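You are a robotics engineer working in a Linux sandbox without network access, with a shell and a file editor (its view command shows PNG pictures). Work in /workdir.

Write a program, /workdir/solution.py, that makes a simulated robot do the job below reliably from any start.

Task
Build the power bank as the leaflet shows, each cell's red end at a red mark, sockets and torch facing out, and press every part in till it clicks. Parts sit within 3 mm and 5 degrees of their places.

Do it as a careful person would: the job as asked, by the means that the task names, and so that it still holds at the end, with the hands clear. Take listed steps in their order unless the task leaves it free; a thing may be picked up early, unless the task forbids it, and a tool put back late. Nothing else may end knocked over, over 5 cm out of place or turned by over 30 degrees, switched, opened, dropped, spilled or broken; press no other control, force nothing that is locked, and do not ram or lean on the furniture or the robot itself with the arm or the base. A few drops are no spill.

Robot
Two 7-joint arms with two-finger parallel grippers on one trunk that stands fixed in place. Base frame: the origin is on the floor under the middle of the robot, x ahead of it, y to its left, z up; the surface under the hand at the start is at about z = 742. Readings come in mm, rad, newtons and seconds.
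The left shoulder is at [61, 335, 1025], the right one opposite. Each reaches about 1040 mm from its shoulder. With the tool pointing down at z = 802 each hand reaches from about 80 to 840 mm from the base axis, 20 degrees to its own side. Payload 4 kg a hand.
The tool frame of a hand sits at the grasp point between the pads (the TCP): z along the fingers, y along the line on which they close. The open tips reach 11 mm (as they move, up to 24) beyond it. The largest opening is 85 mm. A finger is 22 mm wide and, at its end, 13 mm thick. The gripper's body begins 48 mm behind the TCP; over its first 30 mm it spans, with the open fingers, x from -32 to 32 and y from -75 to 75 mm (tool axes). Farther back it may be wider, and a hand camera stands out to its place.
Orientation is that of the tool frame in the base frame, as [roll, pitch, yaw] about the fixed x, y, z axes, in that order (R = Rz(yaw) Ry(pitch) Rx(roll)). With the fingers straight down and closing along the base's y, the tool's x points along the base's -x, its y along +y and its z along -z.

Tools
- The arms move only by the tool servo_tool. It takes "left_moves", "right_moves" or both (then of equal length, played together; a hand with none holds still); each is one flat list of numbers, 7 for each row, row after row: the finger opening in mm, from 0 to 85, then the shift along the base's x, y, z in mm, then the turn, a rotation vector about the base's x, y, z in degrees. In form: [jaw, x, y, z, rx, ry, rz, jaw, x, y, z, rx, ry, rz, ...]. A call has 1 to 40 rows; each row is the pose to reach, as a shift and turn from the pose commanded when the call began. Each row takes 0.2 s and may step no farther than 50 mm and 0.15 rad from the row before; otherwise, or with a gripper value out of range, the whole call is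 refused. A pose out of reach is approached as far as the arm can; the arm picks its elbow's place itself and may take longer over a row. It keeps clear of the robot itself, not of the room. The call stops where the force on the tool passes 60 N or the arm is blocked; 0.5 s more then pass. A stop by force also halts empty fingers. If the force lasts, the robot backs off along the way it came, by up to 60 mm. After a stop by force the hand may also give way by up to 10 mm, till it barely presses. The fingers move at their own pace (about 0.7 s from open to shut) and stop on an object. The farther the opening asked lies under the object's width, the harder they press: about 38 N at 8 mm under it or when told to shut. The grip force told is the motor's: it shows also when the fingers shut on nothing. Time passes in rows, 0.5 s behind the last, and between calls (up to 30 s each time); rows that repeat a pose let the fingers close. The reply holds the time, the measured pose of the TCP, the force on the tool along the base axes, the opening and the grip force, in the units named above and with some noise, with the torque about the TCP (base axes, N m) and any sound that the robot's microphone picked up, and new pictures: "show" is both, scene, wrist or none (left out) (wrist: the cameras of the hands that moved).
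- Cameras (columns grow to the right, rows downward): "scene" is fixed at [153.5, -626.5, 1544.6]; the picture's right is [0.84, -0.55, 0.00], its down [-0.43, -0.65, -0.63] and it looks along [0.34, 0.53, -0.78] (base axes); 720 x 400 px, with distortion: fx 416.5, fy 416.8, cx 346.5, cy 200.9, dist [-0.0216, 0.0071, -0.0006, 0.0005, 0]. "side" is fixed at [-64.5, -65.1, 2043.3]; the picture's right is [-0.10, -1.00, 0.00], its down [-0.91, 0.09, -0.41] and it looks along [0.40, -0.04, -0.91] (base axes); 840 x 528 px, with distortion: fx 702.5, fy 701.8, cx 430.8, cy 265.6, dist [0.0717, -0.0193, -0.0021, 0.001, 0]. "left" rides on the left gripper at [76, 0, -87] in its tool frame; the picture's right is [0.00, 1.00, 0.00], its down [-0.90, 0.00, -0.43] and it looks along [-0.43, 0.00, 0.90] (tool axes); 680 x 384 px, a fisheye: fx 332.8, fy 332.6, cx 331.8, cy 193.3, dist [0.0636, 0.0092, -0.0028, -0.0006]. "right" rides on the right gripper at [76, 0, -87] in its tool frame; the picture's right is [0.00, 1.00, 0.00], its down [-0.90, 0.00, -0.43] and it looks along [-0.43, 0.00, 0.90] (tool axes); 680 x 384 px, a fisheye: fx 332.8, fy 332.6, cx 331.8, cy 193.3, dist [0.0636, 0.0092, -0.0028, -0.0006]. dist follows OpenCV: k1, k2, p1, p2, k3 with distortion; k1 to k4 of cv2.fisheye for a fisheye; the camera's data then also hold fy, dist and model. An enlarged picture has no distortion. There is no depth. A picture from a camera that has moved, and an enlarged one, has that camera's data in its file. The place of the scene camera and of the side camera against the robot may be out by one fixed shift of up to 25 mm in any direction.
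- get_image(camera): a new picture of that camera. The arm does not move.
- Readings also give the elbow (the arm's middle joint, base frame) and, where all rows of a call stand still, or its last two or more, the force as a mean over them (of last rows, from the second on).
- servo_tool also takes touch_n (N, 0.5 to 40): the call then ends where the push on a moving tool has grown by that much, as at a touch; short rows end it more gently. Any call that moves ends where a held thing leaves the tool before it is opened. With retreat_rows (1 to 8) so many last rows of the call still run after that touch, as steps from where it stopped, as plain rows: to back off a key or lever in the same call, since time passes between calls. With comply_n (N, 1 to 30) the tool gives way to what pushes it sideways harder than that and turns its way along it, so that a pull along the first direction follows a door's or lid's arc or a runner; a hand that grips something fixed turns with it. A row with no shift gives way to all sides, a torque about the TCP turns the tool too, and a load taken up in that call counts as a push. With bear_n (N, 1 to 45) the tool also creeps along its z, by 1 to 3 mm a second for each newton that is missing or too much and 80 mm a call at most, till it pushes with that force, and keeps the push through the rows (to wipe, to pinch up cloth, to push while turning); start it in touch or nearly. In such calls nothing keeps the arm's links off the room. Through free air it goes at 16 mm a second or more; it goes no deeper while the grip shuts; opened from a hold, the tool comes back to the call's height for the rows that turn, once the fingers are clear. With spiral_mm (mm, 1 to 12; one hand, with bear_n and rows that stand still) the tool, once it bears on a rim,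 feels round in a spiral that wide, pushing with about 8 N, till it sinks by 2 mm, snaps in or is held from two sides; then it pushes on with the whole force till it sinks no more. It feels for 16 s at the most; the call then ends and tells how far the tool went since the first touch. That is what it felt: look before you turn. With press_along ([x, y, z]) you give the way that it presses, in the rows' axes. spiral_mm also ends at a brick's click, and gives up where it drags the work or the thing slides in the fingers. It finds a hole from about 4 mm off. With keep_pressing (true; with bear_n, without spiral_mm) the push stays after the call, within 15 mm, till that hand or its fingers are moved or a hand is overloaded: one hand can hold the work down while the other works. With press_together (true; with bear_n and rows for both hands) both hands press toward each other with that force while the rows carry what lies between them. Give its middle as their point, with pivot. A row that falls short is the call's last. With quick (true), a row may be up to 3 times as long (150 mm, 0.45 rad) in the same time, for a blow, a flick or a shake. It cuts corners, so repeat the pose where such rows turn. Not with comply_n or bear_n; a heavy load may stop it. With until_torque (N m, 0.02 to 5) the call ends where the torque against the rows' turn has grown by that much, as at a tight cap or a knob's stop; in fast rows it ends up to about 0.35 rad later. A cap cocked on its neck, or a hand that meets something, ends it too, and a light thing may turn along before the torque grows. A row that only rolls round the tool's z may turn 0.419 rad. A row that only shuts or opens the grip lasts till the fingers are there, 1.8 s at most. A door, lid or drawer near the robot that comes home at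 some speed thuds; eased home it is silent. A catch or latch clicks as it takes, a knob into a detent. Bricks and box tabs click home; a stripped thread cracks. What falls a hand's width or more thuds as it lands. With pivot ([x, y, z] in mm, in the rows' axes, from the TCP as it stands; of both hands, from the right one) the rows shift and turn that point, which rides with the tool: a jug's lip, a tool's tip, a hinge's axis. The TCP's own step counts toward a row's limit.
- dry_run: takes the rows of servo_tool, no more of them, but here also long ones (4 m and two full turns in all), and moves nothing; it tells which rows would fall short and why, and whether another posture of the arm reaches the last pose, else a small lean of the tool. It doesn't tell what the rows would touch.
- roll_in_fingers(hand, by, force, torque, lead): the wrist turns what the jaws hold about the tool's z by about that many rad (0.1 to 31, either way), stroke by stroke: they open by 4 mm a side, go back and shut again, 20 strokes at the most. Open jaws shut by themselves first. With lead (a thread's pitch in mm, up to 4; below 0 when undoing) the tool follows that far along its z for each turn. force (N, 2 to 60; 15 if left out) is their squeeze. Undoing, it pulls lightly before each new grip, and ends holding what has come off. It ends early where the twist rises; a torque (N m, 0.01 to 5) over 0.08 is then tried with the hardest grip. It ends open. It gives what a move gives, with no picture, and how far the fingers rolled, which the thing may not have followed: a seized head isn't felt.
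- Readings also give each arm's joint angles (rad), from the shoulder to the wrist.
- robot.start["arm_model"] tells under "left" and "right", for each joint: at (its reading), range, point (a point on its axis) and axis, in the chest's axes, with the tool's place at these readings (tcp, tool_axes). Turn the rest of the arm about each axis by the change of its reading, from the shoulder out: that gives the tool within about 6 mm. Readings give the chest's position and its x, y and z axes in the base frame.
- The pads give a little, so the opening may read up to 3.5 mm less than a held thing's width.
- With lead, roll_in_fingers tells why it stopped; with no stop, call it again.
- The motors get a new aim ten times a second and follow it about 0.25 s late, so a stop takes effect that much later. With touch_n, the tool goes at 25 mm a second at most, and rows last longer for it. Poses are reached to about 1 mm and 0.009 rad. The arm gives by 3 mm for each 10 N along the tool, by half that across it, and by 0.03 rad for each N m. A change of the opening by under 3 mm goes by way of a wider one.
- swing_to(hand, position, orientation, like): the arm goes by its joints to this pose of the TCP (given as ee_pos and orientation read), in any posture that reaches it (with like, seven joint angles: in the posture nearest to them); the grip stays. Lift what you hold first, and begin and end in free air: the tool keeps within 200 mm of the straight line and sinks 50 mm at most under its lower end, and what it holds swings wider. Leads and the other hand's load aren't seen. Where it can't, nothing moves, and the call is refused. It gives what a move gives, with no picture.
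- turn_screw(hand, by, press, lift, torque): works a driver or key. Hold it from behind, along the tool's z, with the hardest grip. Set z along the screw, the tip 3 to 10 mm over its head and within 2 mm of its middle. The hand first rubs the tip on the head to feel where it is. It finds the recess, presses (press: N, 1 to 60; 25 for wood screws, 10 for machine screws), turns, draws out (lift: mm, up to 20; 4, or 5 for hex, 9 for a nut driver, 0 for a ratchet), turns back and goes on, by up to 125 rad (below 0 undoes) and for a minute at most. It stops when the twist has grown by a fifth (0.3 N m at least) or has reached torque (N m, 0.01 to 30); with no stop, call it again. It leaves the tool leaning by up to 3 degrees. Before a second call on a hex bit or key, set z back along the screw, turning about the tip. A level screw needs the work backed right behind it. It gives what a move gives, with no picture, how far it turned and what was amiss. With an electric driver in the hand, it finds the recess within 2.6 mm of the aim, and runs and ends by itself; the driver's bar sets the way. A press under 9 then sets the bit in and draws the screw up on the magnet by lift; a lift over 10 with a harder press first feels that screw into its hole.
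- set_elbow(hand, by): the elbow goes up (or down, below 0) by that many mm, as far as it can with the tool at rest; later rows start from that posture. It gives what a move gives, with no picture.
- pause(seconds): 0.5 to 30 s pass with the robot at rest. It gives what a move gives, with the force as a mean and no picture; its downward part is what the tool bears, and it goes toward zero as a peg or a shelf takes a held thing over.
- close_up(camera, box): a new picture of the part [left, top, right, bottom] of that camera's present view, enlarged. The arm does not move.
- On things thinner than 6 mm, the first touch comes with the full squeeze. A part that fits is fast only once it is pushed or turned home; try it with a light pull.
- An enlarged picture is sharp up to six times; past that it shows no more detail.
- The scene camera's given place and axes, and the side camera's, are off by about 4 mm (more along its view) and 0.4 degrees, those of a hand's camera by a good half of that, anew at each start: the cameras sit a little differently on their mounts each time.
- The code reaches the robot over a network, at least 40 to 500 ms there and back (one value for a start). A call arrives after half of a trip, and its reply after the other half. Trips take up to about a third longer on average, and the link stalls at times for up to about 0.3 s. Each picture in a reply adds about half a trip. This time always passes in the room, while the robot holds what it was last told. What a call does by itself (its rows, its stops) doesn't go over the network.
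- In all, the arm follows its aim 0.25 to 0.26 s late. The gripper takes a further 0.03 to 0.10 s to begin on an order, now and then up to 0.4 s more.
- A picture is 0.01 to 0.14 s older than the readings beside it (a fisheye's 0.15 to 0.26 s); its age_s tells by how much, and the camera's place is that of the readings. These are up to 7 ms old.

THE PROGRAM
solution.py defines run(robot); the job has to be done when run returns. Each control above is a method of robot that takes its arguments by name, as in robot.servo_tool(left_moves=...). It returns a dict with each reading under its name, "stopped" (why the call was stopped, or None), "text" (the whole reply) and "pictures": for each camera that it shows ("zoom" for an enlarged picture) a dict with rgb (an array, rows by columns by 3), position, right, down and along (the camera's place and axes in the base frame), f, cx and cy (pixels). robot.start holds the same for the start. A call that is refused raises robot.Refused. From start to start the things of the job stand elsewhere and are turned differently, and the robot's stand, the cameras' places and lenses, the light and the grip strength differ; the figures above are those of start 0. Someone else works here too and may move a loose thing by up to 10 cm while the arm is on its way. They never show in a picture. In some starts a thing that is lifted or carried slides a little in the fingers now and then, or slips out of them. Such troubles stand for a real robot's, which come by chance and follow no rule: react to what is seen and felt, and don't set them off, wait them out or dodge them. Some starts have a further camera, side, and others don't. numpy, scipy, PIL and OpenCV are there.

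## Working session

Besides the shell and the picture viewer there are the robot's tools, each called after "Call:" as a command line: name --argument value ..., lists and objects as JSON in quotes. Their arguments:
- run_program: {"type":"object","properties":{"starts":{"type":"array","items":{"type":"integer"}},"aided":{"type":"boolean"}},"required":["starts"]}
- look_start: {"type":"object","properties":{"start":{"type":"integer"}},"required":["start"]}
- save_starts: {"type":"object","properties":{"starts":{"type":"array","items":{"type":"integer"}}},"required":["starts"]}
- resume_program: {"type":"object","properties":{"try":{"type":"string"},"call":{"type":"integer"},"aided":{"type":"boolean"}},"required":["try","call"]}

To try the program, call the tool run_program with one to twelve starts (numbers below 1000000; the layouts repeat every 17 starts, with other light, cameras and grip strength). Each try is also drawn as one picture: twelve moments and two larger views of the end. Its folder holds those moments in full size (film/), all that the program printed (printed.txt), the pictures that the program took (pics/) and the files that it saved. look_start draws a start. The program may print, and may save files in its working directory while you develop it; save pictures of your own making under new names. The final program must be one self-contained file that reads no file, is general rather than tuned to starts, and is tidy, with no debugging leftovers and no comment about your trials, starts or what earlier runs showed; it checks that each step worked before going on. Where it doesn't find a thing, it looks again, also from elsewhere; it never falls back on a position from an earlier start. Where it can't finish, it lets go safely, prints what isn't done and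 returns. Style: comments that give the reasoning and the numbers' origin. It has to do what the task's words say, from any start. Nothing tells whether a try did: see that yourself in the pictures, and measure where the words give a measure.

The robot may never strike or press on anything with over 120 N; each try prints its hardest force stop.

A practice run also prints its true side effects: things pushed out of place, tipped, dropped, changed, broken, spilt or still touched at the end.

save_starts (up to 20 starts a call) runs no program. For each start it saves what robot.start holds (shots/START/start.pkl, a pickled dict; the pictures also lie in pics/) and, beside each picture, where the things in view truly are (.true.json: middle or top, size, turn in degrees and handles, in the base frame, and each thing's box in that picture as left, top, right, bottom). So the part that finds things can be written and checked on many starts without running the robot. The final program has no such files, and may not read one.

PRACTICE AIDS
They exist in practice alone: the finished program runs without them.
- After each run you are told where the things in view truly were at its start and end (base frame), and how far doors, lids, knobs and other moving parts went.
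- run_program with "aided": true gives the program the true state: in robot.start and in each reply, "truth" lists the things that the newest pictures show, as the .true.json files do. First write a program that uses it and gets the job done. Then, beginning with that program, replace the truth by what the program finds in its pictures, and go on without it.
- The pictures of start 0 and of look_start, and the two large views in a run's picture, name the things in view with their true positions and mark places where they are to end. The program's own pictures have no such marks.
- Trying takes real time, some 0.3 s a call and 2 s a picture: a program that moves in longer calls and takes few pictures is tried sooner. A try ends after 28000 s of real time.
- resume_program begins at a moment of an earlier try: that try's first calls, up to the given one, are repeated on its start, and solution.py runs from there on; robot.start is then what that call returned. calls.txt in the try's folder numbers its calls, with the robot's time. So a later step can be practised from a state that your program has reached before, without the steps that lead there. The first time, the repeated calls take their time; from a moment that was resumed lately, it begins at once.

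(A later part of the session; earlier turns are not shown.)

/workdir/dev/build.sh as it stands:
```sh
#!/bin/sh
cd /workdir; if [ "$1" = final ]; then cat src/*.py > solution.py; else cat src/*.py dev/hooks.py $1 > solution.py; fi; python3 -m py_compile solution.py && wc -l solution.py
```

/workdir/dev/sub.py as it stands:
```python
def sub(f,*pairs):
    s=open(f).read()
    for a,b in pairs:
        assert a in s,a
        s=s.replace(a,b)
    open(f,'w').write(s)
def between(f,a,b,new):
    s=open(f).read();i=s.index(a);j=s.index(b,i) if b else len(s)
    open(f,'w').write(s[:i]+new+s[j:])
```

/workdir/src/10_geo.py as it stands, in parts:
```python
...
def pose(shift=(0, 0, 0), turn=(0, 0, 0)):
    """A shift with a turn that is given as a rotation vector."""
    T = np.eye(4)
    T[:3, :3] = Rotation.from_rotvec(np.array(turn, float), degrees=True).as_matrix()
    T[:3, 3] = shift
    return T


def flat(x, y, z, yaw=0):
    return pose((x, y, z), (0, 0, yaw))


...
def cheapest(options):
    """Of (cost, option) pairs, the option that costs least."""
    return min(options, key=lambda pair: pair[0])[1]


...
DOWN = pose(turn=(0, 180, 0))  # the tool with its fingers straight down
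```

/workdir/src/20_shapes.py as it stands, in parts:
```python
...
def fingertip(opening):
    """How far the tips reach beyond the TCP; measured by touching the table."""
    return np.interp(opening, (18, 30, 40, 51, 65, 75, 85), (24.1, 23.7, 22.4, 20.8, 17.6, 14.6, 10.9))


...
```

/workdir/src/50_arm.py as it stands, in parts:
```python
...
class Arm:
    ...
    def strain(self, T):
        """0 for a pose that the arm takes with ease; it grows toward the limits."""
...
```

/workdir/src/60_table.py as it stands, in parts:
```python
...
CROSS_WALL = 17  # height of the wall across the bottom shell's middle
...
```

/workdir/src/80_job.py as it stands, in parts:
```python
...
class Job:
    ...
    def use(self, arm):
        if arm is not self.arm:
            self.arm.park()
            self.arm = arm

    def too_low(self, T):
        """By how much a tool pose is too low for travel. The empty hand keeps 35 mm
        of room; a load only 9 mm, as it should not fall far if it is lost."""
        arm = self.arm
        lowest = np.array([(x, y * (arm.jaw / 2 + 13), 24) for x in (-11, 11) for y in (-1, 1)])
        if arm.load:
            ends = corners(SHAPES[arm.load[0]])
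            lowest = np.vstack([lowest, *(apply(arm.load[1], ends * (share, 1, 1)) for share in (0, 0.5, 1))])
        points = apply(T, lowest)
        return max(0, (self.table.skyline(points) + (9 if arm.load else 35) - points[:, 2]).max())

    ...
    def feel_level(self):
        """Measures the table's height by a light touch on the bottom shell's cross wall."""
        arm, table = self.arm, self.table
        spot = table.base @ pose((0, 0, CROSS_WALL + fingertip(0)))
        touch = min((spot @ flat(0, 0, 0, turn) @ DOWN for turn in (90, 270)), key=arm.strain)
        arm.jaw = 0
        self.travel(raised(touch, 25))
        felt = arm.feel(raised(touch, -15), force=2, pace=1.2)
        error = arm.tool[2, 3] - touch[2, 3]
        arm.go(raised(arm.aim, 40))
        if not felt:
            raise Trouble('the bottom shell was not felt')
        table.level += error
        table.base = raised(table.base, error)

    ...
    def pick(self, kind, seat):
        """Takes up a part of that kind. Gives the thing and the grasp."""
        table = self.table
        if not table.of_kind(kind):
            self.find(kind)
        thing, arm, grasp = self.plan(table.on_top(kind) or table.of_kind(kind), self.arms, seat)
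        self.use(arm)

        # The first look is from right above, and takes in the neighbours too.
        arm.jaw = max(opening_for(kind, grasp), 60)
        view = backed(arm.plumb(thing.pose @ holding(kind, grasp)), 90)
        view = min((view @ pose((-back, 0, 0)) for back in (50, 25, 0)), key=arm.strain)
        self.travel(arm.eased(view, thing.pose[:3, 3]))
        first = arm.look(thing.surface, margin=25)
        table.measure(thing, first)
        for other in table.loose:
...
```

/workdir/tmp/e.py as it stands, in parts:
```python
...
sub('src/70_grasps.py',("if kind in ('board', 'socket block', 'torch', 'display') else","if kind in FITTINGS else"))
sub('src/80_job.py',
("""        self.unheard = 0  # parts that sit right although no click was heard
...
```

```bash
cd /workdir; f=runs/042_start276/trace.txt; grep -n "TROUBLE\|mount\|level\|tidy\|go right\|go left" $f | cut -c1-190 | head -60; grep "fit \(stack\|bottom\)" $f | awk 'NR%12==1' | cut -c1-90 | head -30
```

```text
6:[12 51] level 736.9
8:[15 56] TROUBLE in calibrate the views of the bottom shell disagree
19:[32 86]    tidy 3 [ -6.  31. -56. 145.  59.  30. -92.] [ -6.  31. -56. 145.  59.  30. -92.] [ 269. -362. 1390.]
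21:[36 96]    tidy 2 [ -19.   57.  -94.  142.   65.   67. -110.] [ 16.  16. -23. 143.  16.  23. -43.] [ 390. -452. 1259.]
22:[36 96] TROUBLE in go the right arm did not reach its goal
37:[56 138]    tidy 2 [ -18.   60.  -94.  143.   67.   69. -112.] [ 28.  17.  -8. 143.   7.  21. -33.] [ 399. -454. 1245.]
38:[56 138] TROUBLE in go the right arm did not reach its goal
50:[72 172] level 741.8
51:[74 181]    tidy 1 [ -18.   41.  -89.  124.   39.   70. -147.] [ 33.  10.  -8. 125.   2.  54. -97.] [ 316. -422. 1347.]
53:[77 183] mount right [ 75.75   0.51 -88.68] [ 239.24 -202.82  741.8 ] y-80.2 t0.0
55:[80 188] mount right [ 74.27   0.35 -88.18] [ 237.14 -201.05  741.8 ] y-80.3 t0.1
57:[84 196] mount right [ 74.     1.72 -88.2 ] [ 236.09 -201.23  741.8 ] y-80.7 t0.0
59:[87 202] mount right [ 74.14   1.14 -88.27] [ 236.73 -201.03  741.81] y-80.4 t0.1
61:[90 208] mount right [ 74.21   0.93 -88.26] [ 236.77 -201.01  741.82] y-80.4 t0.1
62:[93 216]    tidy 2 [-34.  22. -65. 141.  33.  38.  98.] [-10.  12. -32. 141.  12.  32. 123.] [ 181. -425. 1415.]
64:[95 218] mount right [ 73.99   0.96 -88.47] [ 236.76 -201.08  741.84] y-80.4 t0.1
66:[98 223] mount right [ 74.25   0.26 -88.51] [ 236.7  -201.1   741.88] y-80.3 t0.1
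114:[150 305]    tidy 1 [ 53.  44. -32.  72.  23.  70.  76.] [66. 41. -6. 73.  5. 67. 90.] [ 239.  103. 1329.]
116:[152 306] mount left [ 75.1   -0.7  -86.93] [ 237.24 -201.85  741.88] y-80.4 t0.1
118:[155 311] mount left [ 75.33  -0.62 -86.72] [ 236.65 -201.33  741.88] y-80.4 t0.1
120:[158 317] mount left [ 76.21  -0.46 -86.59] [ 236.48 -200.91  741.88] y-80.4 t0.1
122:[161 323] mount left [ 76.29  -0.61 -86.57] [ 236.57 -201.13  741.88] y-80.3 t0.1
123:[163 329]    tidy 1 [ 92.  49.  30.  72. -24.  65. -39.] [ 90.  48.  24.  72. -20.  64. -42.] [  50.   12. 1300.]
125:[166 332] mount left [ 76.3   -0.71 -86.48] [ 236.64 -201.2   741.88] y-80.2 t0.1
126:[168 339]    tidy 1 [  95.   43.   30.   85.  -24.   58. -107.] [  91.   42.   24.   85.  -19.   56. -111.] [  40.   43. 1332.]
128:[171 341] mount left [ 76.26  -0.91 -86.49] [ 236.69 -201.16  741.88] y-80.2 t0.1
130:[174 346] mount left [ 76.99  -1.04 -86.26] [ 236.75 -201.15  741.88] y-80.2 t0.0
131:[176 354]    tidy 1 [  60.   29.   37.   85.  -18.   72. -110.] [  54.   28.   28.   84.  -14.   71. -114.] [ 170.  153. 1392.]
237:[282 556] TROUBLE in go the part slipped out of the fingers
261:[310 603] TROUBLE in go the part slipped out of the fingers
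273:[330 639]    tidy 1 [ 57.  27.  53. 122. -31.  45. -69.] [ 41.  22.  30. 121. -17.  41. -84.] [ 172.  172. 1398.]
309:[369 727]    tidy 1 [  24.   25.   41.  121.  -25.   42. -105.] [  18.   24.   33.  121.  -20.   40. -111.] [ 233.  260. 1406.]
322:[383 767]    tidy 1 [ 49.  48. -28.  86.  27.  53.  -6.] [ 58.  45. -11.  86.  11.  50.   6.] [ 270.   99. 1305.]
446:[507 1011]    tidy 1 [  75.   15.   53.  137.  -21.   36. -132.] [  64.   13.   38.  137.  -14.   34. -140.] [  99.  221. 1429.]
455:[515 1024] TROUBLE in pick the fingers met something beside the cell
468:[535 1074]    tidy 1 [  38.   35.   54.  111.  -36.   53. -120.] [   5.   27.    5.  109.   -3.   44. -152.] [ 257.  187. 1366.]
481:[550 1117]    tidy 1 [ 38.  55. -49.  85.  45.  61. -18.] [60. 45. -7. 86.  6. 49. 11.] [ 333.  124. 1269.]
507:[579 1172]    tidy 1 [  43.   22.   46.  136.  -34.   47. -103.] [  37.   21.   37.  136.  -31.   44. -107.] [ 185.  220. 1412.]
612:[689 1402]    tidy 2 [ -7.  33. -50. 134.  50.  33. 108.] [ 20.  24. -13. 135.  14.  22. 146.] [ 283. -367. 1382.]
637:[713 1453]    tidy 1 [ 14.  21.  43.  98. -15.  67. -57.] [  3.  19.  27.  98. -10.  65. -63.] [ 218. -298. 1417.]
649:[727 1487]    tidy 1 [ 46.  56. -39.  76.  36.  61.  80.] [ 54.  51. -20.  76.  19.  56.  92.] [ 309.   88. 1263.]
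677:[755 1542]    tidy 1 [ 81.  37.  38.  99. -27.  53. -90.] [  69.   34.   18.   99.  -13.   49. -103.] [ 110.   76. 1355.]
724:[805 1642]    tidy 1 [ 49.  48. -22.  84.  21.  52.   3.] [ 52.  47. -17.  84.  16.  51.   6.] [ 267.   98. 1304.]
754:[836 1716]    tidy 1 [-24.  47. -59. 124.  38.  47. 100.] [ -2.  32. -23. 125.   4.  37. 137.] [ 330. -459. 1320.]
[9 36]    fit bottom shell m0.43 e0.50 [ 249.4  -128.75  739.68] y98.9 t0.0 d [-0.18  0.64
[28 74]    fit bottom shell m0.18 e0.67 [ 238.5  -204.6   737.62] y99.5 t0.0 d [-0.33  1.5
[51 118]    fit bottom shell m0.18 e0.67 [ 238.47 -204.63  737.57] y99.5 t0.0 d [-0.35  1.
[84 196]    fit bottom shell m0.95 e0.96 [ 236.09 -201.23  741.8 ] y-80.7 t0.0 d [-0.  0. 
[217 425]    fit bottom shell m0.91 e0.92 [ 236.99 -201.08  741.91] y-80.2 t0.0 d [-0.02  
[366 713]    fit stack m0.96 e0.97 [ 234.73 -201.25  741.91] y-79.0 t0.0 d [ 0.42 -0.05  0
[520 1032]    fit stack m0.00 e0.00 [ 232.46 -202.22  741.8 ] y-79.9 t0.0 d [0. 0. 0.] [ 0
[625 1271]    fit stack m0.73 e0.85 [ 232.6  -202.81  741.53] y-79.9 t0.0 d [ 0.03  0.06 -
[775 1579]    fit stack m0.76 e0.84 [ 232.41 -202.57  741.1 ] y-80.1 t0.0 d [-0.26 -0.09 -
```

```bash
cd /workdir; f=runs/042_start276/trace.txt; sed -n 1,52p $f | cut -c1-170; sed -n 447,470p $f | cut -c1-190; python3 dev/show.py 042_start276 9 15 28 513
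```

```text
[4 28] find_stack
[9 36]    fit bottom shell m0.43 e0.50 [ 249.4  -128.75  739.68] y98.9 t0.0 d [-0.18  0.64 -2.32] [-0.    0.01 -1.14] pic [9]
[9 36]    fit bottom shell m0.91 e0.95 [ 253.07 -153.66  739.33] y-81.1 t0.0 d [ 0.14 -1.35 -2.67] [-0.01 -0.01 -1.14] pic [9]
[9 36]    fit bottom shell m0.00 e0.00 [ 249.3  -128.59  739.53] y-81.1 t0.0 d [ 0.   -0.71 -2.47] [ 0.   -0.   -1.15] pic [9]
[11 49]    feel 2 touch tool-goal [0.63 0.16 9.9 ] z 778.0 F [ 0.1 -0.1 -0.4]
[12 51] level 736.9
[15 56]    fit bottom shell m0.01 e0.04 [ 258.45 -152.79  736.9 ] y-80.3 t0.0 d [-0.  0. -0.] [-0.  0.  0.] pic [15]
[15 56] TROUBLE in calibrate the views of the bottom shell disagree
[15 56] find_stack
[20 64]    fit bottom shell m0.08 e0.15 [ 280.33 -149.22  740.3 ] y9.4 t0.0 d [ 2.33  7.67 -1.7 ] [-0.   -0.    9.43] pic [20]
[20 64]    fit bottom shell m0.04 e0.11 [ 249.33 -154.3   742.05] y-170.3 t0.0 d [ 3.47 -2.59  0.05] [ 0.   -0.    9.72] pic [20]
[20 64]    fit bottom shell m0.05 e0.13 [ 281.55 -148.82  741.77] y-170.3 t0.0 d [-3.55 -8.07 -0.23] [0.   0.   9.66] pic [20]
[22 66]    fit bottom shell m0.03 e0.06 [ 274.53 -133.51  740.51] y24.5 t0.0 d [-0.3  -5.26 -1.49] [ 0.   -0.   -7.49] pic [22]
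[22 66]    fit bottom shell m0.01 e0.04 [ 252.23 -150.65  742.9 ] y-156.1 t0.0 d [3.1  7.97 0.9 ] [ 0.   -0.   -8.08] pic [22]
[22 66]    fit bottom shell m0.05 e0.13 [ 281.82 -148.55  742.13] y-170.1 t0.0 d [ 2.09 21.88  0.13] [  0.     0.   -22.08] pic [22]
[28 74]    fit bottom shell m0.92 e0.95 [ 238.61 -204.56  737.89] y-80.5 t0.1 d [ 0.32 -1.46 -4.11] [-0.03 -0.04 -0.49] pic [28]
[28 74]    fit bottom shell m0.35 e0.46 [ 235.26 -180.03  739.12] y99.5 t0.0 d [-0.77  0.51 -2.88] [-0.01  0.   -0.51] pic [28]
[28 74]    fit bottom shell m0.18 e0.67 [ 238.5  -204.6   737.62] y99.5 t0.0 d [-0.33  1.59 -4.38] [ 0.03  0.03 -0.49] pic [28]
[32 86]    tidy 3 [ -6.  31. -56. 145.  59.  30. -92.] [ -6.  31. -56. 145.  59.  30. -92.] [ 269. -362. 1390.]
[33 90]    feel 2 free tool-goal [ 0.49  1.46 23.4 ] z 791.5 F [-0.2 -0.8 -0.1]
[36 96]    tidy 2 [ -19.   57.  -94.  142.   65.   67. -110.] [ 16.  16. -23. 143.  16.  23. -43.] [ 390. -452. 1259.]
[36 96] TROUBLE in go the right arm did not reach its goal
[36 96] find_stack
[41 105]    fit bottom shell m0.03 e0.07 [ 256.23 -152.89  741.69] y9.5 t0.0 d [ 6.59  1.07 -0.31] [-0.    0.   -2.51] pic [41]
[41 105]    fit bottom shell m0.01 e0.06 [ 223.56 -158.4   742.19] y-170.2 t0.0 d [ 1.3  -2.48  0.19] [ 0.    0.   -2.19] pic [41]
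[41 105]    fit bottom shell m0.04 e0.11 [ 249.46 -153.95  742.12] y-170.3 t0.0 d [ 0.24 -1.45  0.12] [ 0.    0.   -2.27] pic [41]
[43 108]    fit bottom shell m0.04 e0.07 [ 277.08 -132.67  740.07] y24.3 t0.0 d [  1.4  -10.11  -1.93] [  0.   -0.  -11.7] pic [43]
[43 108]    fit bottom shell m0.01 e0.03 [ 251.63 -147.35  742.  ] y-149.6 t0.0 d [2.61 7.04 0.  ] [-0.   -0.   -5.56] pic [43]
[43 108]    fit bottom shell m0.02 e0.06 [ 278.96 -135.75  740.17] y-158.7 t0.0 d [-1.11 13.71 -1.83] [ -0.     0.   -14.68] pic [43]
[45 110]    fit bottom shell m0.11 e0.22 [ 223.65 -109.43  739.96] y99.5 t0.0 d [-1.34 18.4  -2.04] [-0.   -0.   19.54] pic [45]
[45 110]    fit bottom shell m0.16 e0.26 [ 227.98 -134.43  740.17] y-80.5 t0.0 d [-0.   -9.79 -1.83] [ 0.01 -0.   19.5 ] pic [45]
[45 110]    fit bottom shell m0.06 e0.16 [ 223.9  -109.27  740.35] y-80.5 t0.0 d [  1.13 -18.18  -1.65] [ 0.01  0.   19.51] pic [45]
[51 118]    fit bottom shell m0.92 e0.95 [ 238.55 -204.6   737.75] y-80.5 t0.1 d [ 0.34 -1.53 -4.25] [-0.03 -0.04 -0.45] pic [51]
[51 118]    fit bottom shell m0.35 e0.46 [ 235.19 -180.06  739.01] y99.5 t0.0 d [-0.79  0.58 -2.99] [-0.01  0.   -0.47] pic [51]
[51 118]    fit bottom shell m0.18 e0.67 [ 238.47 -204.63  737.57] y99.5 t0.0 d [-0.35  1.61 -4.43] [ 0.03  0.03 -0.46] pic [51]
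[53 131]    feel 2 free tool-goal [ 1.95  1.2  16.5 ] z 784.6 F [-0.1  0.5 -1.2]
[56 138]    tidy 2 [ -18.   60.  -94.  143.   67.   69. -112.] [ 28.  17.  -8. 143.   7.  21. -33.] [ 399. -454. 1245.]
[56 138] TROUBLE in go the right arm did not reach its goal
[56 138] find_stack
[62 148]    fit bottom shell m0.03 e0.06 [ 255.89 -152.99  741.53] y9.4 t0.0 d [ 5.74 -1.32 -0.47] [-0.   0.  -2.6] pic [62]
[62 148]    fit bottom shell m0.01 e0.06 [ 223.23 -158.44  742.07] y-170.3 t0.0 d [ 2.14 -0.14  0.07] [-0.    0.   -2.27] pic [62]
[62 148]    fit bottom shell m0.04 e0.11 [ 249.15 -154.02  742.04] y-170.4 t0.0 d [1.07 0.92 0.04] [ 0.    0.   -2.36] pic [62]
[64 150]    fit bottom shell m0.05 e0.08 [ 278.2  -128.47  742.01] y27.1 t0.0 d [ 4.53 -7.72  0.01] [-0.    0.   -8.93] pic [64]
[64 150]    fit bottom shell m0.02 e0.04 [ 250.58 -146.85  742.84] y-146.4 t0.0 d [3.42 6.35 0.84] [ 0.    0.   -2.38] pic [64]
[64 150]    fit bottom shell m0.01 e0.05 [ 273.32 -124.77  740.17] y-148.7 t0.0 d [-2.76  1.86 -1.83] [ 0.    0.   -4.71] pic [64]
[69 158]    fit bottom shell m0.92 e0.96 [ 238.93 -205.    737.65] y-80.5 t0.1 d [-1.51 -2.85 -4.35] [-0.03 -0.05 -0.47] pic [69]
[69 158]    fit bottom shell m0.35 e0.46 [ 235.59 -180.46  738.91] y99.5 t0.0 d [ 1.06  1.88 -3.09] [-0.01  0.   -0.51] pic [69]
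[69 158]    fit bottom shell m0.19 e0.71 [ 238.82 -205.04  737.41] y99.5 t0.1 d [ 1.5   2.97 -4.59] [ 0.03  0.04 -0.48] pic [69]
[71 170]    feel 2 touch tool-goal [ 1.87  3.   14.8 ] z 782.9 F [-1.2  0.1  0.8]
[72 172] level 741.8
[74 181]    tidy 1 [ -18.   41.  -89.  124.   39.   70. -147.] [ 33.  10.  -8. 125.   2.  54. -97.] [ 316. -422. 1347.]
[77 183]    fit bottom shell m0.99 e1.00 [ 239.24 -202.82  741.8 ] y-80.2 t0.0 d [-0.  0.  0.] [-0. -0. -0.] pic [77]
[509 1012]    fit cell m0.95 e0.99 [242.09 235.62 743.02] y133.9 t3.0 d [-0.11 -0.78  1.32] [-0.   -0.94 -0.14] pic [509]
[509 1012]   plan left [  4.7 180.    0.    6.    5.   15.    0.    0. ] [242.08 235.62 743.02] y133.9 t3.0 ov 0.0 tool [ -9.  12. 324.]
[511 1018]    feel 5 free tool-goal [ 0.34  0.64 -0.9 ] z 798.3 F [0.  0.7 0.9]
[511 1018]    settle 1.2 n 0 [ 0.34  0.64 -0.9 ] [ 0.25  0.23 -0.05]
[514 1020]    fit cell m0.81 e0.86 [241.62 235.67 743.3 ] y133.6 t2.9 d [0.34 0.3  0.3 ] [-0.   -0.11 -0.22] pic [514]
[514 1020]    fit cell m0.88 e0.92 [241.97 235.58 743.33] y133.8 t3.4 d [-0.3  -0.2   0.02] [-0.    0.53  0.18] pic [514, 509]
[514 1020]    settle 1 n 0 [ 0.84  0.18 -0.92] [ 0.47  0.44 -0.06]
[515 1024]    feel 4 touch tool-goal [0.82 0.28 2.42] z 774.9 F [-0.2  0.   0.4]
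[515 1024] TROUBLE in pick the fingers met something beside the cell
[515 1024] recover
[520 1032]    fit stack m0.00 e0.00 [ 232.46 -202.22  741.8 ] y-79.9 t0.0 d [0. 0. 0.] [ 0.  0. -0.] pic [520]
[524 1036]    fit stack m0.02 e0.05 [413.34 307.24 741.87] y168.2 t0.0 d [-2.78 -2.96  0.07] [ 0.   -0.    0.23] pic [524]
[524 1036]    fit stack m0.00 e0.02 [436.84 297.16 741.84] y-17.1 t0.0 d [ 2.67 -2.01  0.04] [ 0.   -0.   -5.13] pic [524]
[524 1036]    fit stack m0.01 e0.04 [420.87 301.85 741.83] y-16.8 t0.0 d [-0.13 -0.74  0.03] [ 0.   -0.   -4.75] pic [524]
[524 1036]    fit stack m0.01 e0.04 [406.15 306.17 741.71] y-16.6 t0.0 d [-4.03  0.43 -0.09] [-0.    0.   -4.56] pic [524]
[526 1038]   scan - [] + []
[530 1053]    fit stack m0.63 e0.65 [ 232.29 -202.48  742.18] y-79.9 t0.0 d [ 0.23 -0.21  0.38] [-0.01 -0.02 -0.01] pic [530]
[532 1055]   scan - [] + []
[532 1055] ===== cell (35.5, -11, 24.8) try 1 fast 7 7
[532 1055] pick
[532 1055]   plan left [  4.5 180.    0.    6.    0.   15.    0.    0. ] [465.18 311.01 744.7 ] y163.1 t1.3 ov 0.0 tool [-14.   6. 336.]
[535 1074]    tidy 1 [  38.   35.   54.  111.  -36.   53. -120.] [   5.   27.    5.  109.   -3.   44. -152.] [ 257.  187. 1366.]
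[538 1077]    fit cell m0.87 e0.91 [464.83 311.53 744.99] y163.1 t1.2 d [ 0.49 -0.39  0.28] [0.   0.11 0.  ] pic [538]
[538 1077]   plan left [  4.5 180.    0.    6.    0.   15.    0.    0. ] [464.83 311.53 744.99] y163.1 t1.2 ov 0.0 tool [-14.   5. 336.]
```

View /workdir/tmp/a.png

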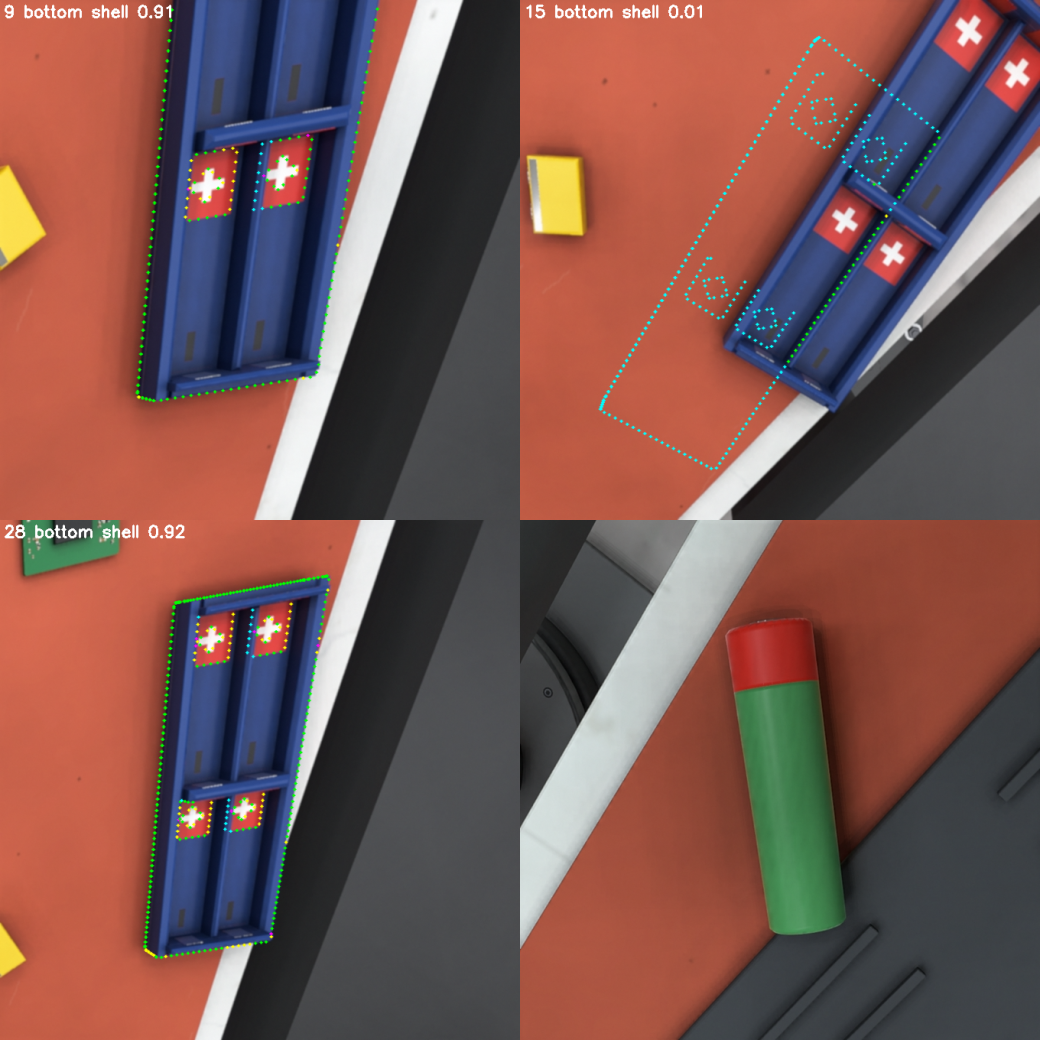

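```bash
cd /workdir; python3 - <<'E'
import sys; sys.path[:0]=['dev']
from sub import *
sub('src/80_job.py',("""        arm, table = self.arm, self.table
        spot = table.base @ pose((0, 0, CROSS_WALL + fingertip(0)))
        touch = min((spot @ flat(0, 0, 0, turn) @ DOWN for turn in (90, 270)), key=arm.strain)
        arm.jaw = 0
""","""        table = self.table
        arm, touch = self.easiest([table.base @ flat(0, 0, CROSS_WALL + fingertip(0), turn) @ DOWN
                                   for turn in (90, 270)])
        self.use(arm)
        arm.jaw = 0
"""),
("""    def too_low(self, T):""","""    def easiest(self, poses):
        \"\"\"Of these tool poses, the one that is taken with most ease, and by which arm.\"\"\"
        return cheapest((arm.strain(T) + 2 * (arm is not self.arm), (arm, T)) for arm in self.arms for T in poses)

    def too_low(self, T):"""))
E
grep -n "def reseat" -A16 src/80_job.py
```

```text
404:    def reseat(self, kind, seat):
405-        """A deck that has sprung out does not click in again by a push from above.
406-        It does once it is gripped, or else lifted a little and pushed home."""
407-        table, before = self.table, self.fastened
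408-        grasps = [grasp for grasp in grasps_of(kind) if not grasp.interim and not grasp.shift and grasp.gap == 6]
409-        options = itertools.product(self.arms, grasps)
410-        arm, grasp = cheapest((arm.strain(table.base @ pose(seat) @ holding(kind, grasp)) + grasp.effort
411-                               + 2 * (arm is not self.arm), (arm, grasp)) for arm, grasp in options)
412-        self.use(arm)
413-        arm.jaw = opening = opening_for(kind, grasp)
414-        self.travel(raised(table.base @ pose(seat) @ holding(kind, grasp), 110))
415-        self.check_stack()
416-        goal = table.base @ pose(seat) @ holding(kind, grasp)
417-        over = backed(goal, table.height - seat[2] + 10)
418-        arm.go(over)
419-        if arm.feel(goal, force=4, pace=3):
420-            raise Trouble(f'the fingers met something beside the {kind}')
```

```bash
cd /workdir; python3 - <<'E'
import sys; sys.path[:0]=['dev']
from sub import *
between('src/80_job.py',"    def easiest(self, poses):","    def too_low(self, T):","")
sub('src/80_job.py',("""        arm, touch = self.easiest([table.base @ flat(0, 0, CROSS_WALL + fingertip(0), turn) @ DOWN
                                   for turn in (90, 270)])
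""","""        touches = [table.base @ flat(0, 0, CROSS_WALL + fingertip(0), turn) @ DOWN for turn in (90, 270)]
        arm, touch = cheapest((arm.strain(T) + 2 * (arm is not self.arm), (arm, T))
                              for arm in self.arms for T in touches)
"""))
E
dev/build.sh dev/shuffle.py
```

```text
1904 solution.py
```

Call:
run_program --starts '[276,285,286,287,288,289,290,291]'

```text
start 276: the program ran to its end; ended at 2278 s after 1097 calls; force stops 0; side effects: none; picture: runs/043_start276/film.png
truly, at the start (base frame, mm): blue bottom shell middle [251.0, -150.0, 751.0], turned -81.0 degrees; green cell middle [241.0, 236.0, 753.0], turned 134.0 degrees; green cell middle [371.0, 404.0, 749.0], turned 138.0 degrees; green cell middle [394.0, 275.0, 755.0], turned 84.0 degrees; green cell middle [465.0, 311.0, 755.0], turned 163.0 degrees; grey cell deck middle [421.0, -7.0, 756.0], turned -93.0 degrees; green cell middle [259.0, 152.0, 755.0], turned -117.0 degrees; green cell middle [335.0, 190.0, 755.0], turned -96.0 degrees; green cell middle [384.0, 185.0, 755.0], turned -96.0 degrees; green cell middle [417.0, 128.0, 754.0], turned -91.0 degrees; white board deck middle [527.0, 10.0, 751.0], turned -87.0 degrees; green charger board middle [327.0, -319.0, 747.0], turned 103.0 degrees; black socket block middle [467.0, -388.0, 745.0], turned 113.0 degrees; yellow torch middle [325.0, -126.0, 748.0], turned 40.0 degrees; charge display middle [345.0, -18.0, 747.0], turned 59.0 degrees; blue top shell middle [437.0, -209.0, 752.0], turned 65.0 degrees
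truly, at the end (base frame, mm): blue bottom shell middle [530.0, -279.0, 751.0], turned 98.0 degrees; green cell middle [514.0, -245.0, 776.0], turned 98.0 degrees; green cell middle [536.0, -242.0, 776.0], turned 99.0 degrees; green cell middle [546.0, -312.0, 776.0], turned 98.0 degrees; green cell middle [524.0, -315.0, 776.0], turned 98.0 degrees; grey cell deck middle [530.0, -279.0, 768.0], turned 98.0 degrees; green cell middle [546.0, -312.0, 754.0], turned 98.0 degrees; green cell middle [514.0, -245.0, 754.0], turned 98.0 degrees; green cell middle [536.0, -242.0, 754.0], turned 98.0 degrees; green cell middle [524.0, -315.0, 754.0], turned 99.0 degrees; white board deck middle [530.0, -279.0, 786.0], turned 98.0 degrees; green charger board middle [530.0, -279.0, 794.0], turned 98.0 degrees; black socket block middle [538.0, -337.0, 794.0], turned 98.0 degrees; yellow torch middle [522.0, -219.0, 795.0], turned 100.0 degrees; charge display middle [527.0, -261.0, 799.0], turned 98.0 degrees; blue top shell middle [530.0, -279.0, 799.0], turned 98.0 degrees
(shuffled)
The power bank is built.

start 285: the program ran to its end; ended at 2164 s after 1028 calls; force stops 0; side effects: none; picture: runs/043_start285/film.png
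truly, at the start (base frame, mm): blue bottom shell middle [324.0, -35.0, 751.0], turned 10.0 degrees; green cell middle [347.0, 275.0, 755.0], turned -85.0 degrees; green cell middle [397.0, 279.0, 755.0], turned 95.0 degrees; green cell middle [458.0, 285.0, 758.0], turned 26.0 degrees; green cell middle [606.0, 149.0, 751.0], turned -104.0 degrees; grey cell deck middle [445.0, -17.0, 756.0], turned -89.0 degrees; green cell middle [291.0, 186.0, 751.0], turned 90.0 degrees; green cell middle [384.0, 157.0, 755.0], turned 95.0 degrees; green cell middle [500.0, 215.0, 758.0], turned -16.0 degrees; green cell middle [513.0, 98.0, 751.0], turned 155.0 degrees; white board deck middle [595.0, 12.0, 751.0], turned -91.0 degrees; green charger board middle [482.0, -245.0, 747.0], turned 178.0 degrees; black socket block middle [371.0, -319.0, 747.0], turned -137.0 degrees; yellow torch middle [317.0, -138.0, 748.0], turned 55.0 degrees; charge display middle [383.0, -372.0, 746.0], turned 136.0 degrees; blue top shell middle [541.0, -163.0, 752.0], turned -172.0 degrees
truly, at the end (base frame, mm): blue bottom shell middle [338.0, -234.0, 751.0], turned -134.0 degrees; green cell middle [305.0, -252.0, 776.0], turned -134.0 degrees; green cell middle [371.0, -217.0, 776.0], turned -134.0 degrees; green cell middle [355.0, -201.0, 776.0], turned -135.0 degrees; green cell middle [321.0, -268.0, 776.0], turned -134.0 degrees; grey cell deck middle [338.0, -234.0, 768.0], turned -134.0 degrees; green cell middle [305.0, -252.0, 754.0], turned -134.0 degrees; green cell middle [355.0, -201.0, 754.0], turned -135.0 degrees; green cell middle [371.0, -217.0, 754.0], turned -134.0 degrees; green cell middle [321.0, -268.0, 754.0], turned -134.0 degrees; white board deck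 middle [338.0, -234.0, 786.0], turned -134.0 degrees; green charger board middle [338.0, -234.0, 794.0], turned -134.0 degrees; black socket block middle [379.0, -192.0, 794.0], turned -135.0 degrees; yellow torch middle [296.0, -277.0, 795.0], turned -136.0 degrees; charge display middle [326.0, -247.0, 799.0], turned -135.0 degrees; blue top shell middle [338.0, -234.0, 799.0], turned -134.0 degrees
(shuffled)
The power bank is built.

start 286: the program ran to its end; ended at 1999 s after 1111 calls; force stops 0; side effects: none; picture: runs/043_start286/film.png
truly, at the start (base frame, mm): blue bottom shell middle [397.0, -96.0, 751.0], turned -95.0 degrees; green cell middle [334.0, 234.0, 753.0], turned 164.0 degrees; green cell middle [466.0, 323.0, 749.0], turned 6.0 degrees; green cell middle [480.0, 210.0, 755.0], turned 90.0 degrees; green cell middle [552.0, 265.0, 754.0], turned -136.0 degrees; grey cell deck middle [664.0, 135.0, 756.0], turned -104.0 degrees; green cell middle [346.0, 134.0, 754.0], turned 57.0 degrees; green cell middle [430.0, 120.0, 755.0], turned -90.0 degrees; green cell middle [480.0, 120.0, 755.0], turned -90.0 degrees; green cell middle [597.0, 59.0, 751.0], turned 52.0 degrees; white board deck middle [635.0, -67.0, 751.0], turned -88.0 degrees; green charger board middle [597.0, -392.0, 747.0], turned 156.0 degrees; black socket block middle [439.0, 11.0, 747.0], turned -64.0 degrees; yellow torch middle [558.0, -122.0, 748.0], turned 170.0 degrees; charge display middle [553.0, -322.0, 747.0], turned 20.0 degrees; blue top shell middle [417.0, -268.0, 752.0], turned 177.0 degrees
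truly, at the end (base frame, mm): blue bottom shell middle [414.0, -91.0, 751.0], turned -93.0 degrees; green cell middle [427.0, -56.0, 776.0], turned -93.0 degrees; green cell middle [405.0, -55.0, 776.0], turned -93.0 degrees; green cell middle [401.0, -126.0, 754.0], turned -92.0 degrees; green cell middle [424.0, -127.0, 754.0], turned -92.0 degrees; grey cell deck middle [414.0, -91.0, 768.0], turned -92.0 degrees; green cell middle [405.0, -55.0, 754.0], turned -93.0 degrees; green cell middle [402.0, -126.0, 776.0], turned -92.0 degrees; green cell middle [424.0, -127.0, 776.0], turned -92.0 degrees; green cell middle [427.0, -56.0, 754.0], turned -92.0 degrees; white board deck middle [414.0, -91.0, 786.0], turned -92.0 degrees; green charger board middle [414.0, -91.0, 794.0], turned -92.0 degrees; black socket block middle [417.0, -32.0, 794.0], turned -93.0 degrees; yellow torch middle [412.0, -151.0, 795.0], turned -91.0 degrees; charge display middle [413.0, -109.0, 799.0], turned -93.0 degrees; blue top shell middle [414.0, -91.0, 799.0], turned -93.0 degrees
(shuffled)
Again, as the cell is not where it was
The power bank is built.

start 287: the program ran to its end; ended at 2194 s after 1017 calls; force stops 0; side effects: none; picture: runs/043_start287/film.png
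truly, at the start (base frame, mm): blue bottom shell middle [440.0, 8.0, 751.0], turned 91.0 degrees; green cell middle [304.0, 270.0, 756.0], turned -142.0 degrees; green cell middle [377.0, 277.0, 755.0], turned 95.0 degrees; green cell middle [426.0, 281.0, 755.0], turned 95.0 degrees; green cell middle [476.0, 286.0, 755.0], turned -85.0 degrees; grey cell deck middle [566.0, -36.0, 756.0], turned 0.0 degrees; green cell middle [296.0, 44.0, 751.0], turned -14.0 degrees; green cell middle [385.0, 187.0, 755.0], turned -85.0 degrees; green cell middle [434.0, 192.0, 755.0], turned -85.0 degrees; green cell middle [499.0, 139.0, 754.0], turned -79.0 degrees; white board deck middle [572.0, 109.0, 751.0], turned -101.0 degrees; green charger board middle [308.0, -130.0, 747.0], turned -120.0 degrees; black socket block middle [367.0, -40.0, 747.0], turned 102.0 degrees; yellow torch middle [475.0, -179.0, 748.0], turned 171.0 degrees; charge display middle [312.0, -226.0, 747.0], turned 158.0 degrees; blue top shell middle [439.0, -328.0, 752.0], turned -150.0 degrees
truly, at the end (base frame, mm): blue bottom shell middle [540.0, -111.0, 751.0], turned -175.0 degrees; green cell middle [505.0, -125.0, 776.0], turned -176.0 degrees; green cell middle [574.0, -97.0, 776.0], turned -175.0 degrees; green cell middle [505.0, -125.0, 754.0], turned -175.0 degrees; green cell middle [576.0, -119.0, 776.0], turned -176.0 degrees; grey cell deck middle [540.0, -111.0, 768.0], turned -175.0 degrees; green cell middle [503.0, -103.0, 776.0], turned -175.0 degrees; green cell middle [574.0, -97.0, 754.0], turned -175.0 degrees; green cell middle [576.0, -119.0, 754.0], turned -175.0 degrees; green cell middle [503.0, -103.0, 754.0], turned -175.0 degrees; white board deck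 middle [540.0, -111.0, 786.0], turned -175.0 degrees; green charger board middle [540.0, -111.0, 794.0], turned -175.0 degrees; black socket block middle [598.0, -106.0, 794.0], turned -175.0 degrees; yellow torch middle [480.0, -116.0, 795.0], turned -175.0 degrees; charge display middle [522.0, -113.0, 799.0], turned -175.0 degrees; blue top shell middle [540.0, -111.0, 799.0], turned -175.0 degrees
(shuffled)
The power bank is built.

start 288: the program ran to its end; ended at 2240 s after 1027 calls; force stops 0; side effects: none; picture: runs/043_start288/film.png
truly, at the start (base frame, mm): blue bottom shell middle [482.0, -27.0, 751.0], turned 5.0 degrees; green cell middle [332.0, 207.0, 751.0], turned -102.0 degrees; green cell middle [430.0, 210.0, 755.0], turned 90.0 degrees; green cell middle [480.0, 210.0, 755.0], turned 90.0 degrees; green cell middle [572.0, 167.0, 754.0], turned 152.0 degrees; grey cell deck middle [625.0, -311.0, 756.0], turned 91.0 degrees; green cell middle [399.0, 83.0, 755.0], turned 179.0 degrees; green cell middle [468.0, 32.0, 751.0], turned -5.0 degrees; green cell middle [480.0, 120.0, 755.0], turned -90.0 degrees; green cell middle [564.0, 116.0, 755.0], turned -172.0 degrees; white board deck middle [613.0, -29.0, 751.0], turned -101.0 degrees; green charger board middle [354.0, -5.0, 747.0], turned 66.0 degrees; black socket block middle [386.0, -439.0, 745.0], turned -2.0 degrees; yellow torch middle [428.0, -316.0, 748.0], turned 110.0 degrees; charge display middle [456.0, -112.0, 747.0], turned 102.0 degrees; blue top shell middle [531.0, -319.0, 752.0], turned -99.0 degrees
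truly, at the end (base frame, mm): blue bottom shell middle [418.0, -246.0, 751.0], turned -17.0 degrees; green cell middle [449.0, -267.0, 754.0], turned -18.0 degrees; green cell middle [381.0, -246.0, 776.0], turned -18.0 degrees; green cell middle [388.0, -225.0, 776.0], turned -18.0 degrees; green cell middle [455.0, -246.0, 776.0], turned -17.0 degrees; grey cell deck middle [418.0, -246.0, 768.0], turned -17.0 degrees; green cell middle [388.0, -225.0, 754.0], turned -18.0 degrees; green cell middle [381.0, -246.0, 754.0], turned -18.0 degrees; green cell middle [455.0, -246.0, 754.0], turned -17.0 degrees; green cell middle [449.0, -267.0, 776.0], turned -18.0 degrees; white board deck middle [418.0, -246.0, 786.0], turned -17.0 degrees; green charger board middle [418.0, -246.0, 794.0], turned -17.0 degrees; black socket block middle [362.0, -229.0, 794.0], turned -17.0 degrees; yellow torch middle [475.0, -264.0, 795.0], turned -18.0 degrees; charge display middle [435.0, -251.0, 799.0], turned -17.0 degrees; blue top shell middle [418.0, -246.0, 799.0], turned -17.0 degrees
(shuffled)
The power bank is built.

start 289: the program ran to its end; ended at 2116 s after 1173 calls; force stops 0; side effects: none; picture: runs/043_start289/film.png
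truly, at the start (base frame, mm): blue bottom shell middle [385.0, -175.0, 751.0], turned -150.0 degrees; green cell middle [398.0, 325.0, 749.0], turned -3.0 degrees; green cell middle [467.0, 191.0, 755.0], turned 77.0 degrees; green cell middle [522.0, 180.0, 758.0], turned 148.0 degrees; green cell middle [629.0, 131.0, 751.0], turned -113.0 degrees; grey cell deck middle [510.0, -110.0, 756.0], turned -90.0 degrees; green cell middle [365.0, 139.0, 757.0], turned -28.0 degrees; green cell middle [424.0, 111.0, 755.0], turned -103.0 degrees; green cell middle [473.0, 100.0, 755.0], turned -103.0 degrees; green cell middle [521.0, 89.0, 755.0], turned 77.0 degrees; white board deck middle [596.0, -121.0, 751.0], turned -89.0 degrees; green charger board middle [392.0, -451.0, 747.0], turned -134.0 degrees; black socket block middle [482.0, -447.0, 747.0], turned 51.0 degrees; yellow torch middle [503.0, -214.0, 748.0], turned -10.0 degrees; charge display middle [338.0, -269.0, 747.0], turned -103.0 degrees; blue top shell middle [494.0, -336.0, 752.0], turned 158.0 degrees
truly, at the end (base frame, mm): blue bottom shell middle [374.0, -173.0, 751.0], turned -62.0 degrees; green cell middle [381.0, -209.0, 754.0], turned -62.0 degrees; green cell middle [400.0, -199.0, 776.0], turned -63.0 degrees; green cell middle [381.0, -209.0, 776.0], turned -63.0 degrees; green cell middle [400.0, -199.0, 754.0], turned -62.0 degrees; grey cell deck middle [374.0, -173.0, 768.0], turned -62.0 degrees; green cell middle [348.0, -146.0, 776.0], turned -63.0 degrees; green cell middle [348.0, -146.0, 754.0], turned -62.0 degrees; green cell middle [367.0, -136.0, 754.0], turned -62.0 degrees; white board deck middle [374.0, -173.0, 786.0], turned -62.0 degrees; green charger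 board middle [374.0, -173.0, 794.0], turned -62.0 degrees; black socket block middle [347.0, -120.0, 794.0], turned -63.0 degrees; yellow torch middle [402.0, -226.0, 795.0], turned -60.0 degrees; charge display middle [382.0, -188.0, 799.0], turned -62.0 degrees; blue top shell middle [374.0, -173.0, 799.0], turned -62.0 degrees; orange button middle [360.0, -146.0, 809.0], turned 165.0 degrees
(shuffled)
Again, as the part slipped out of the fingers
Again, as the fingers did not close on the button
The power bank is built.

start 290: the program ran to its end; ended at 2089 s after 1156 calls; force stops 0; side effects: none; picture: runs/043_start290/film.png
truly, at the start (base frame, mm): blue bottom shell middle [339.0, -66.0, 751.0], turned -90.0 degrees; green cell middle [301.0, 210.0, 755.0], turned 1.0 degrees; green cell middle [327.0, 354.0, 749.0], turned 20.0 degrees; green cell middle [463.0, 221.0, 758.0], turned -129.0 degrees; green cell middle [566.0, 196.0, 751.0], turned -43.0 degrees; grey cell deck middle [452.0, -63.0, 756.0], turned -88.0 degrees; green cell middle [309.0, 50.0, 751.0], turned -11.0 degrees; green cell middle [380.0, 120.0, 755.0], turned -90.0 degrees; green cell middle [437.0, 92.0, 757.0], turned 69.0 degrees; green cell middle [579.0, 109.0, 751.0], turned 5.0 degrees; white board deck middle [558.0, 3.0, 751.0], turned 88.0 degrees; green charger board middle [414.0, -253.0, 747.0], turned 138.0 degrees; black socket block middle [564.0, -349.0, 747.0], turned 161.0 degrees; yellow torch middle [533.0, -133.0, 748.0], turned -99.0 degrees; charge display middle [320.0, -192.0, 747.0], turned -83.0 degrees; blue top shell middle [455.0, -400.0, 752.0], turned -130.0 degrees
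truly, at the end (base frame, mm): blue bottom shell middle [561.0, -229.0, 751.0], turned 98.0 degrees; green cell middle [577.0, -262.0, 776.0], turned 98.0 degrees; green cell middle [555.0, -266.0, 776.0], turned 99.0 degrees; green cell middle [545.0, -195.0, 754.0], turned 99.0 degrees; green cell middle [567.0, -192.0, 776.0], turned 99.0 degrees; grey cell deck middle [561.0, -229.0, 768.0], turned 98.0 degrees; green cell middle [545.0, -195.0, 776.0], turned 99.0 degrees; green cell middle [567.0, -192.0, 754.0], turned 98.0 degrees; green cell middle [555.0, -266.0, 754.0], turned 98.0 degrees; green cell middle [577.0, -262.0, 754.0], turned 98.0 degrees; white board deck middle [561.0, -229.0, 786.0], turned 98.0 degrees; green charger board middle [561.0, -229.0, 794.0], turned 98.0 degrees; black socket block middle [570.0, -287.0, 794.0], turned 98.0 degrees; yellow torch middle [552.0, -170.0, 795.0], turned 99.0 degrees; charge display middle [558.0, -211.0, 799.0], turned 98.0 degrees; blue top shell middle [561.0, -229.0, 799.0], turned 98.0 degrees
(shuffled)
Again, as the fingers met something beside the cell
The power bank is built.

start 291: the program ran to its end; ended at 2052 s after 1056 calls; force stops 0; side effects: none; picture: runs/043_start291/film.png
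truly, at the start (base frame, mm): blue bottom shell middle [347.0, -56.0, 751.0], turned 88.0 degrees; green cell middle [373.0, 185.0, 755.0], turned -89.0 degrees; green cell middle [423.0, 185.0, 755.0], turned 91.0 degrees; green cell middle [350.0, 319.0, 749.0], turned 129.0 degrees; green cell middle [529.0, 245.0, 754.0], turned 47.0 degrees; grey cell deck middle [466.0, -86.0, 756.0], turned 90.0 degrees; green cell middle [375.0, 95.0, 755.0], turned -89.0 degrees; green cell middle [425.0, 96.0, 755.0], turned -89.0 degrees; green cell middle [514.0, 11.0, 751.0], turned 22.0 degrees; green cell middle [641.0, 169.0, 751.0], turned -24.0 degrees; white board deck middle [603.0, 27.0, 751.0], turned -91.0 degrees; green charger board middle [600.0, -198.0, 747.0], turned 47.0 degrees; black socket block middle [404.0, -75.0, 747.0], turned 15.0 degrees; yellow torch middle [467.0, -200.0, 748.0], turned 99.0 degrees; charge display middle [364.0, -299.0, 747.0], turned -122.0 degrees; blue top shell middle [514.0, -299.0, 752.0], turned 14.0 degrees
truly, at the end (base frame, mm): blue bottom shell middle [388.0, -228.0, 751.0], turned -59.0 degrees; green cell middle [360.0, -203.0, 754.0], turned -59.0 degrees; green cell middle [379.0, -192.0, 754.0], turned -59.0 degrees; green cell middle [416.0, -252.0, 754.0], turned -59.0 degrees; green cell middle [397.0, -264.0, 754.0], turned -60.0 degrees; grey cell deck middle [388.0, -228.0, 768.0], turned -59.0 degrees; green cell middle [360.0, -203.0, 776.0], turned -60.0 degrees; green cell middle [379.0, -192.0, 776.0], turned -58.0 degrees; green cell middle [397.0, -264.0, 776.0], turned -59.0 degrees; green cell middle [416.0, -252.0, 776.0], turned -59.0 degrees; white board deck middle [388.0, -228.0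, 786.0], turned -59.0 degrees; green charger board middle [388.0, -228.0, 794.0], turned -59.0 degrees; black socket block middle [357.0, -177.0, 794.0], turned -59.0 degrees; yellow torch middle [419.0, -279.0, 795.0], turned -59.0 degrees; charge display middle [397.0, -243.0, 799.0], turned -59.0 degrees; blue top shell middle [388.0, -228.0, 799.0], turned -59.0 degrees
(shuffled)
Again, as the cell is not where it was
The power bank is built.
```

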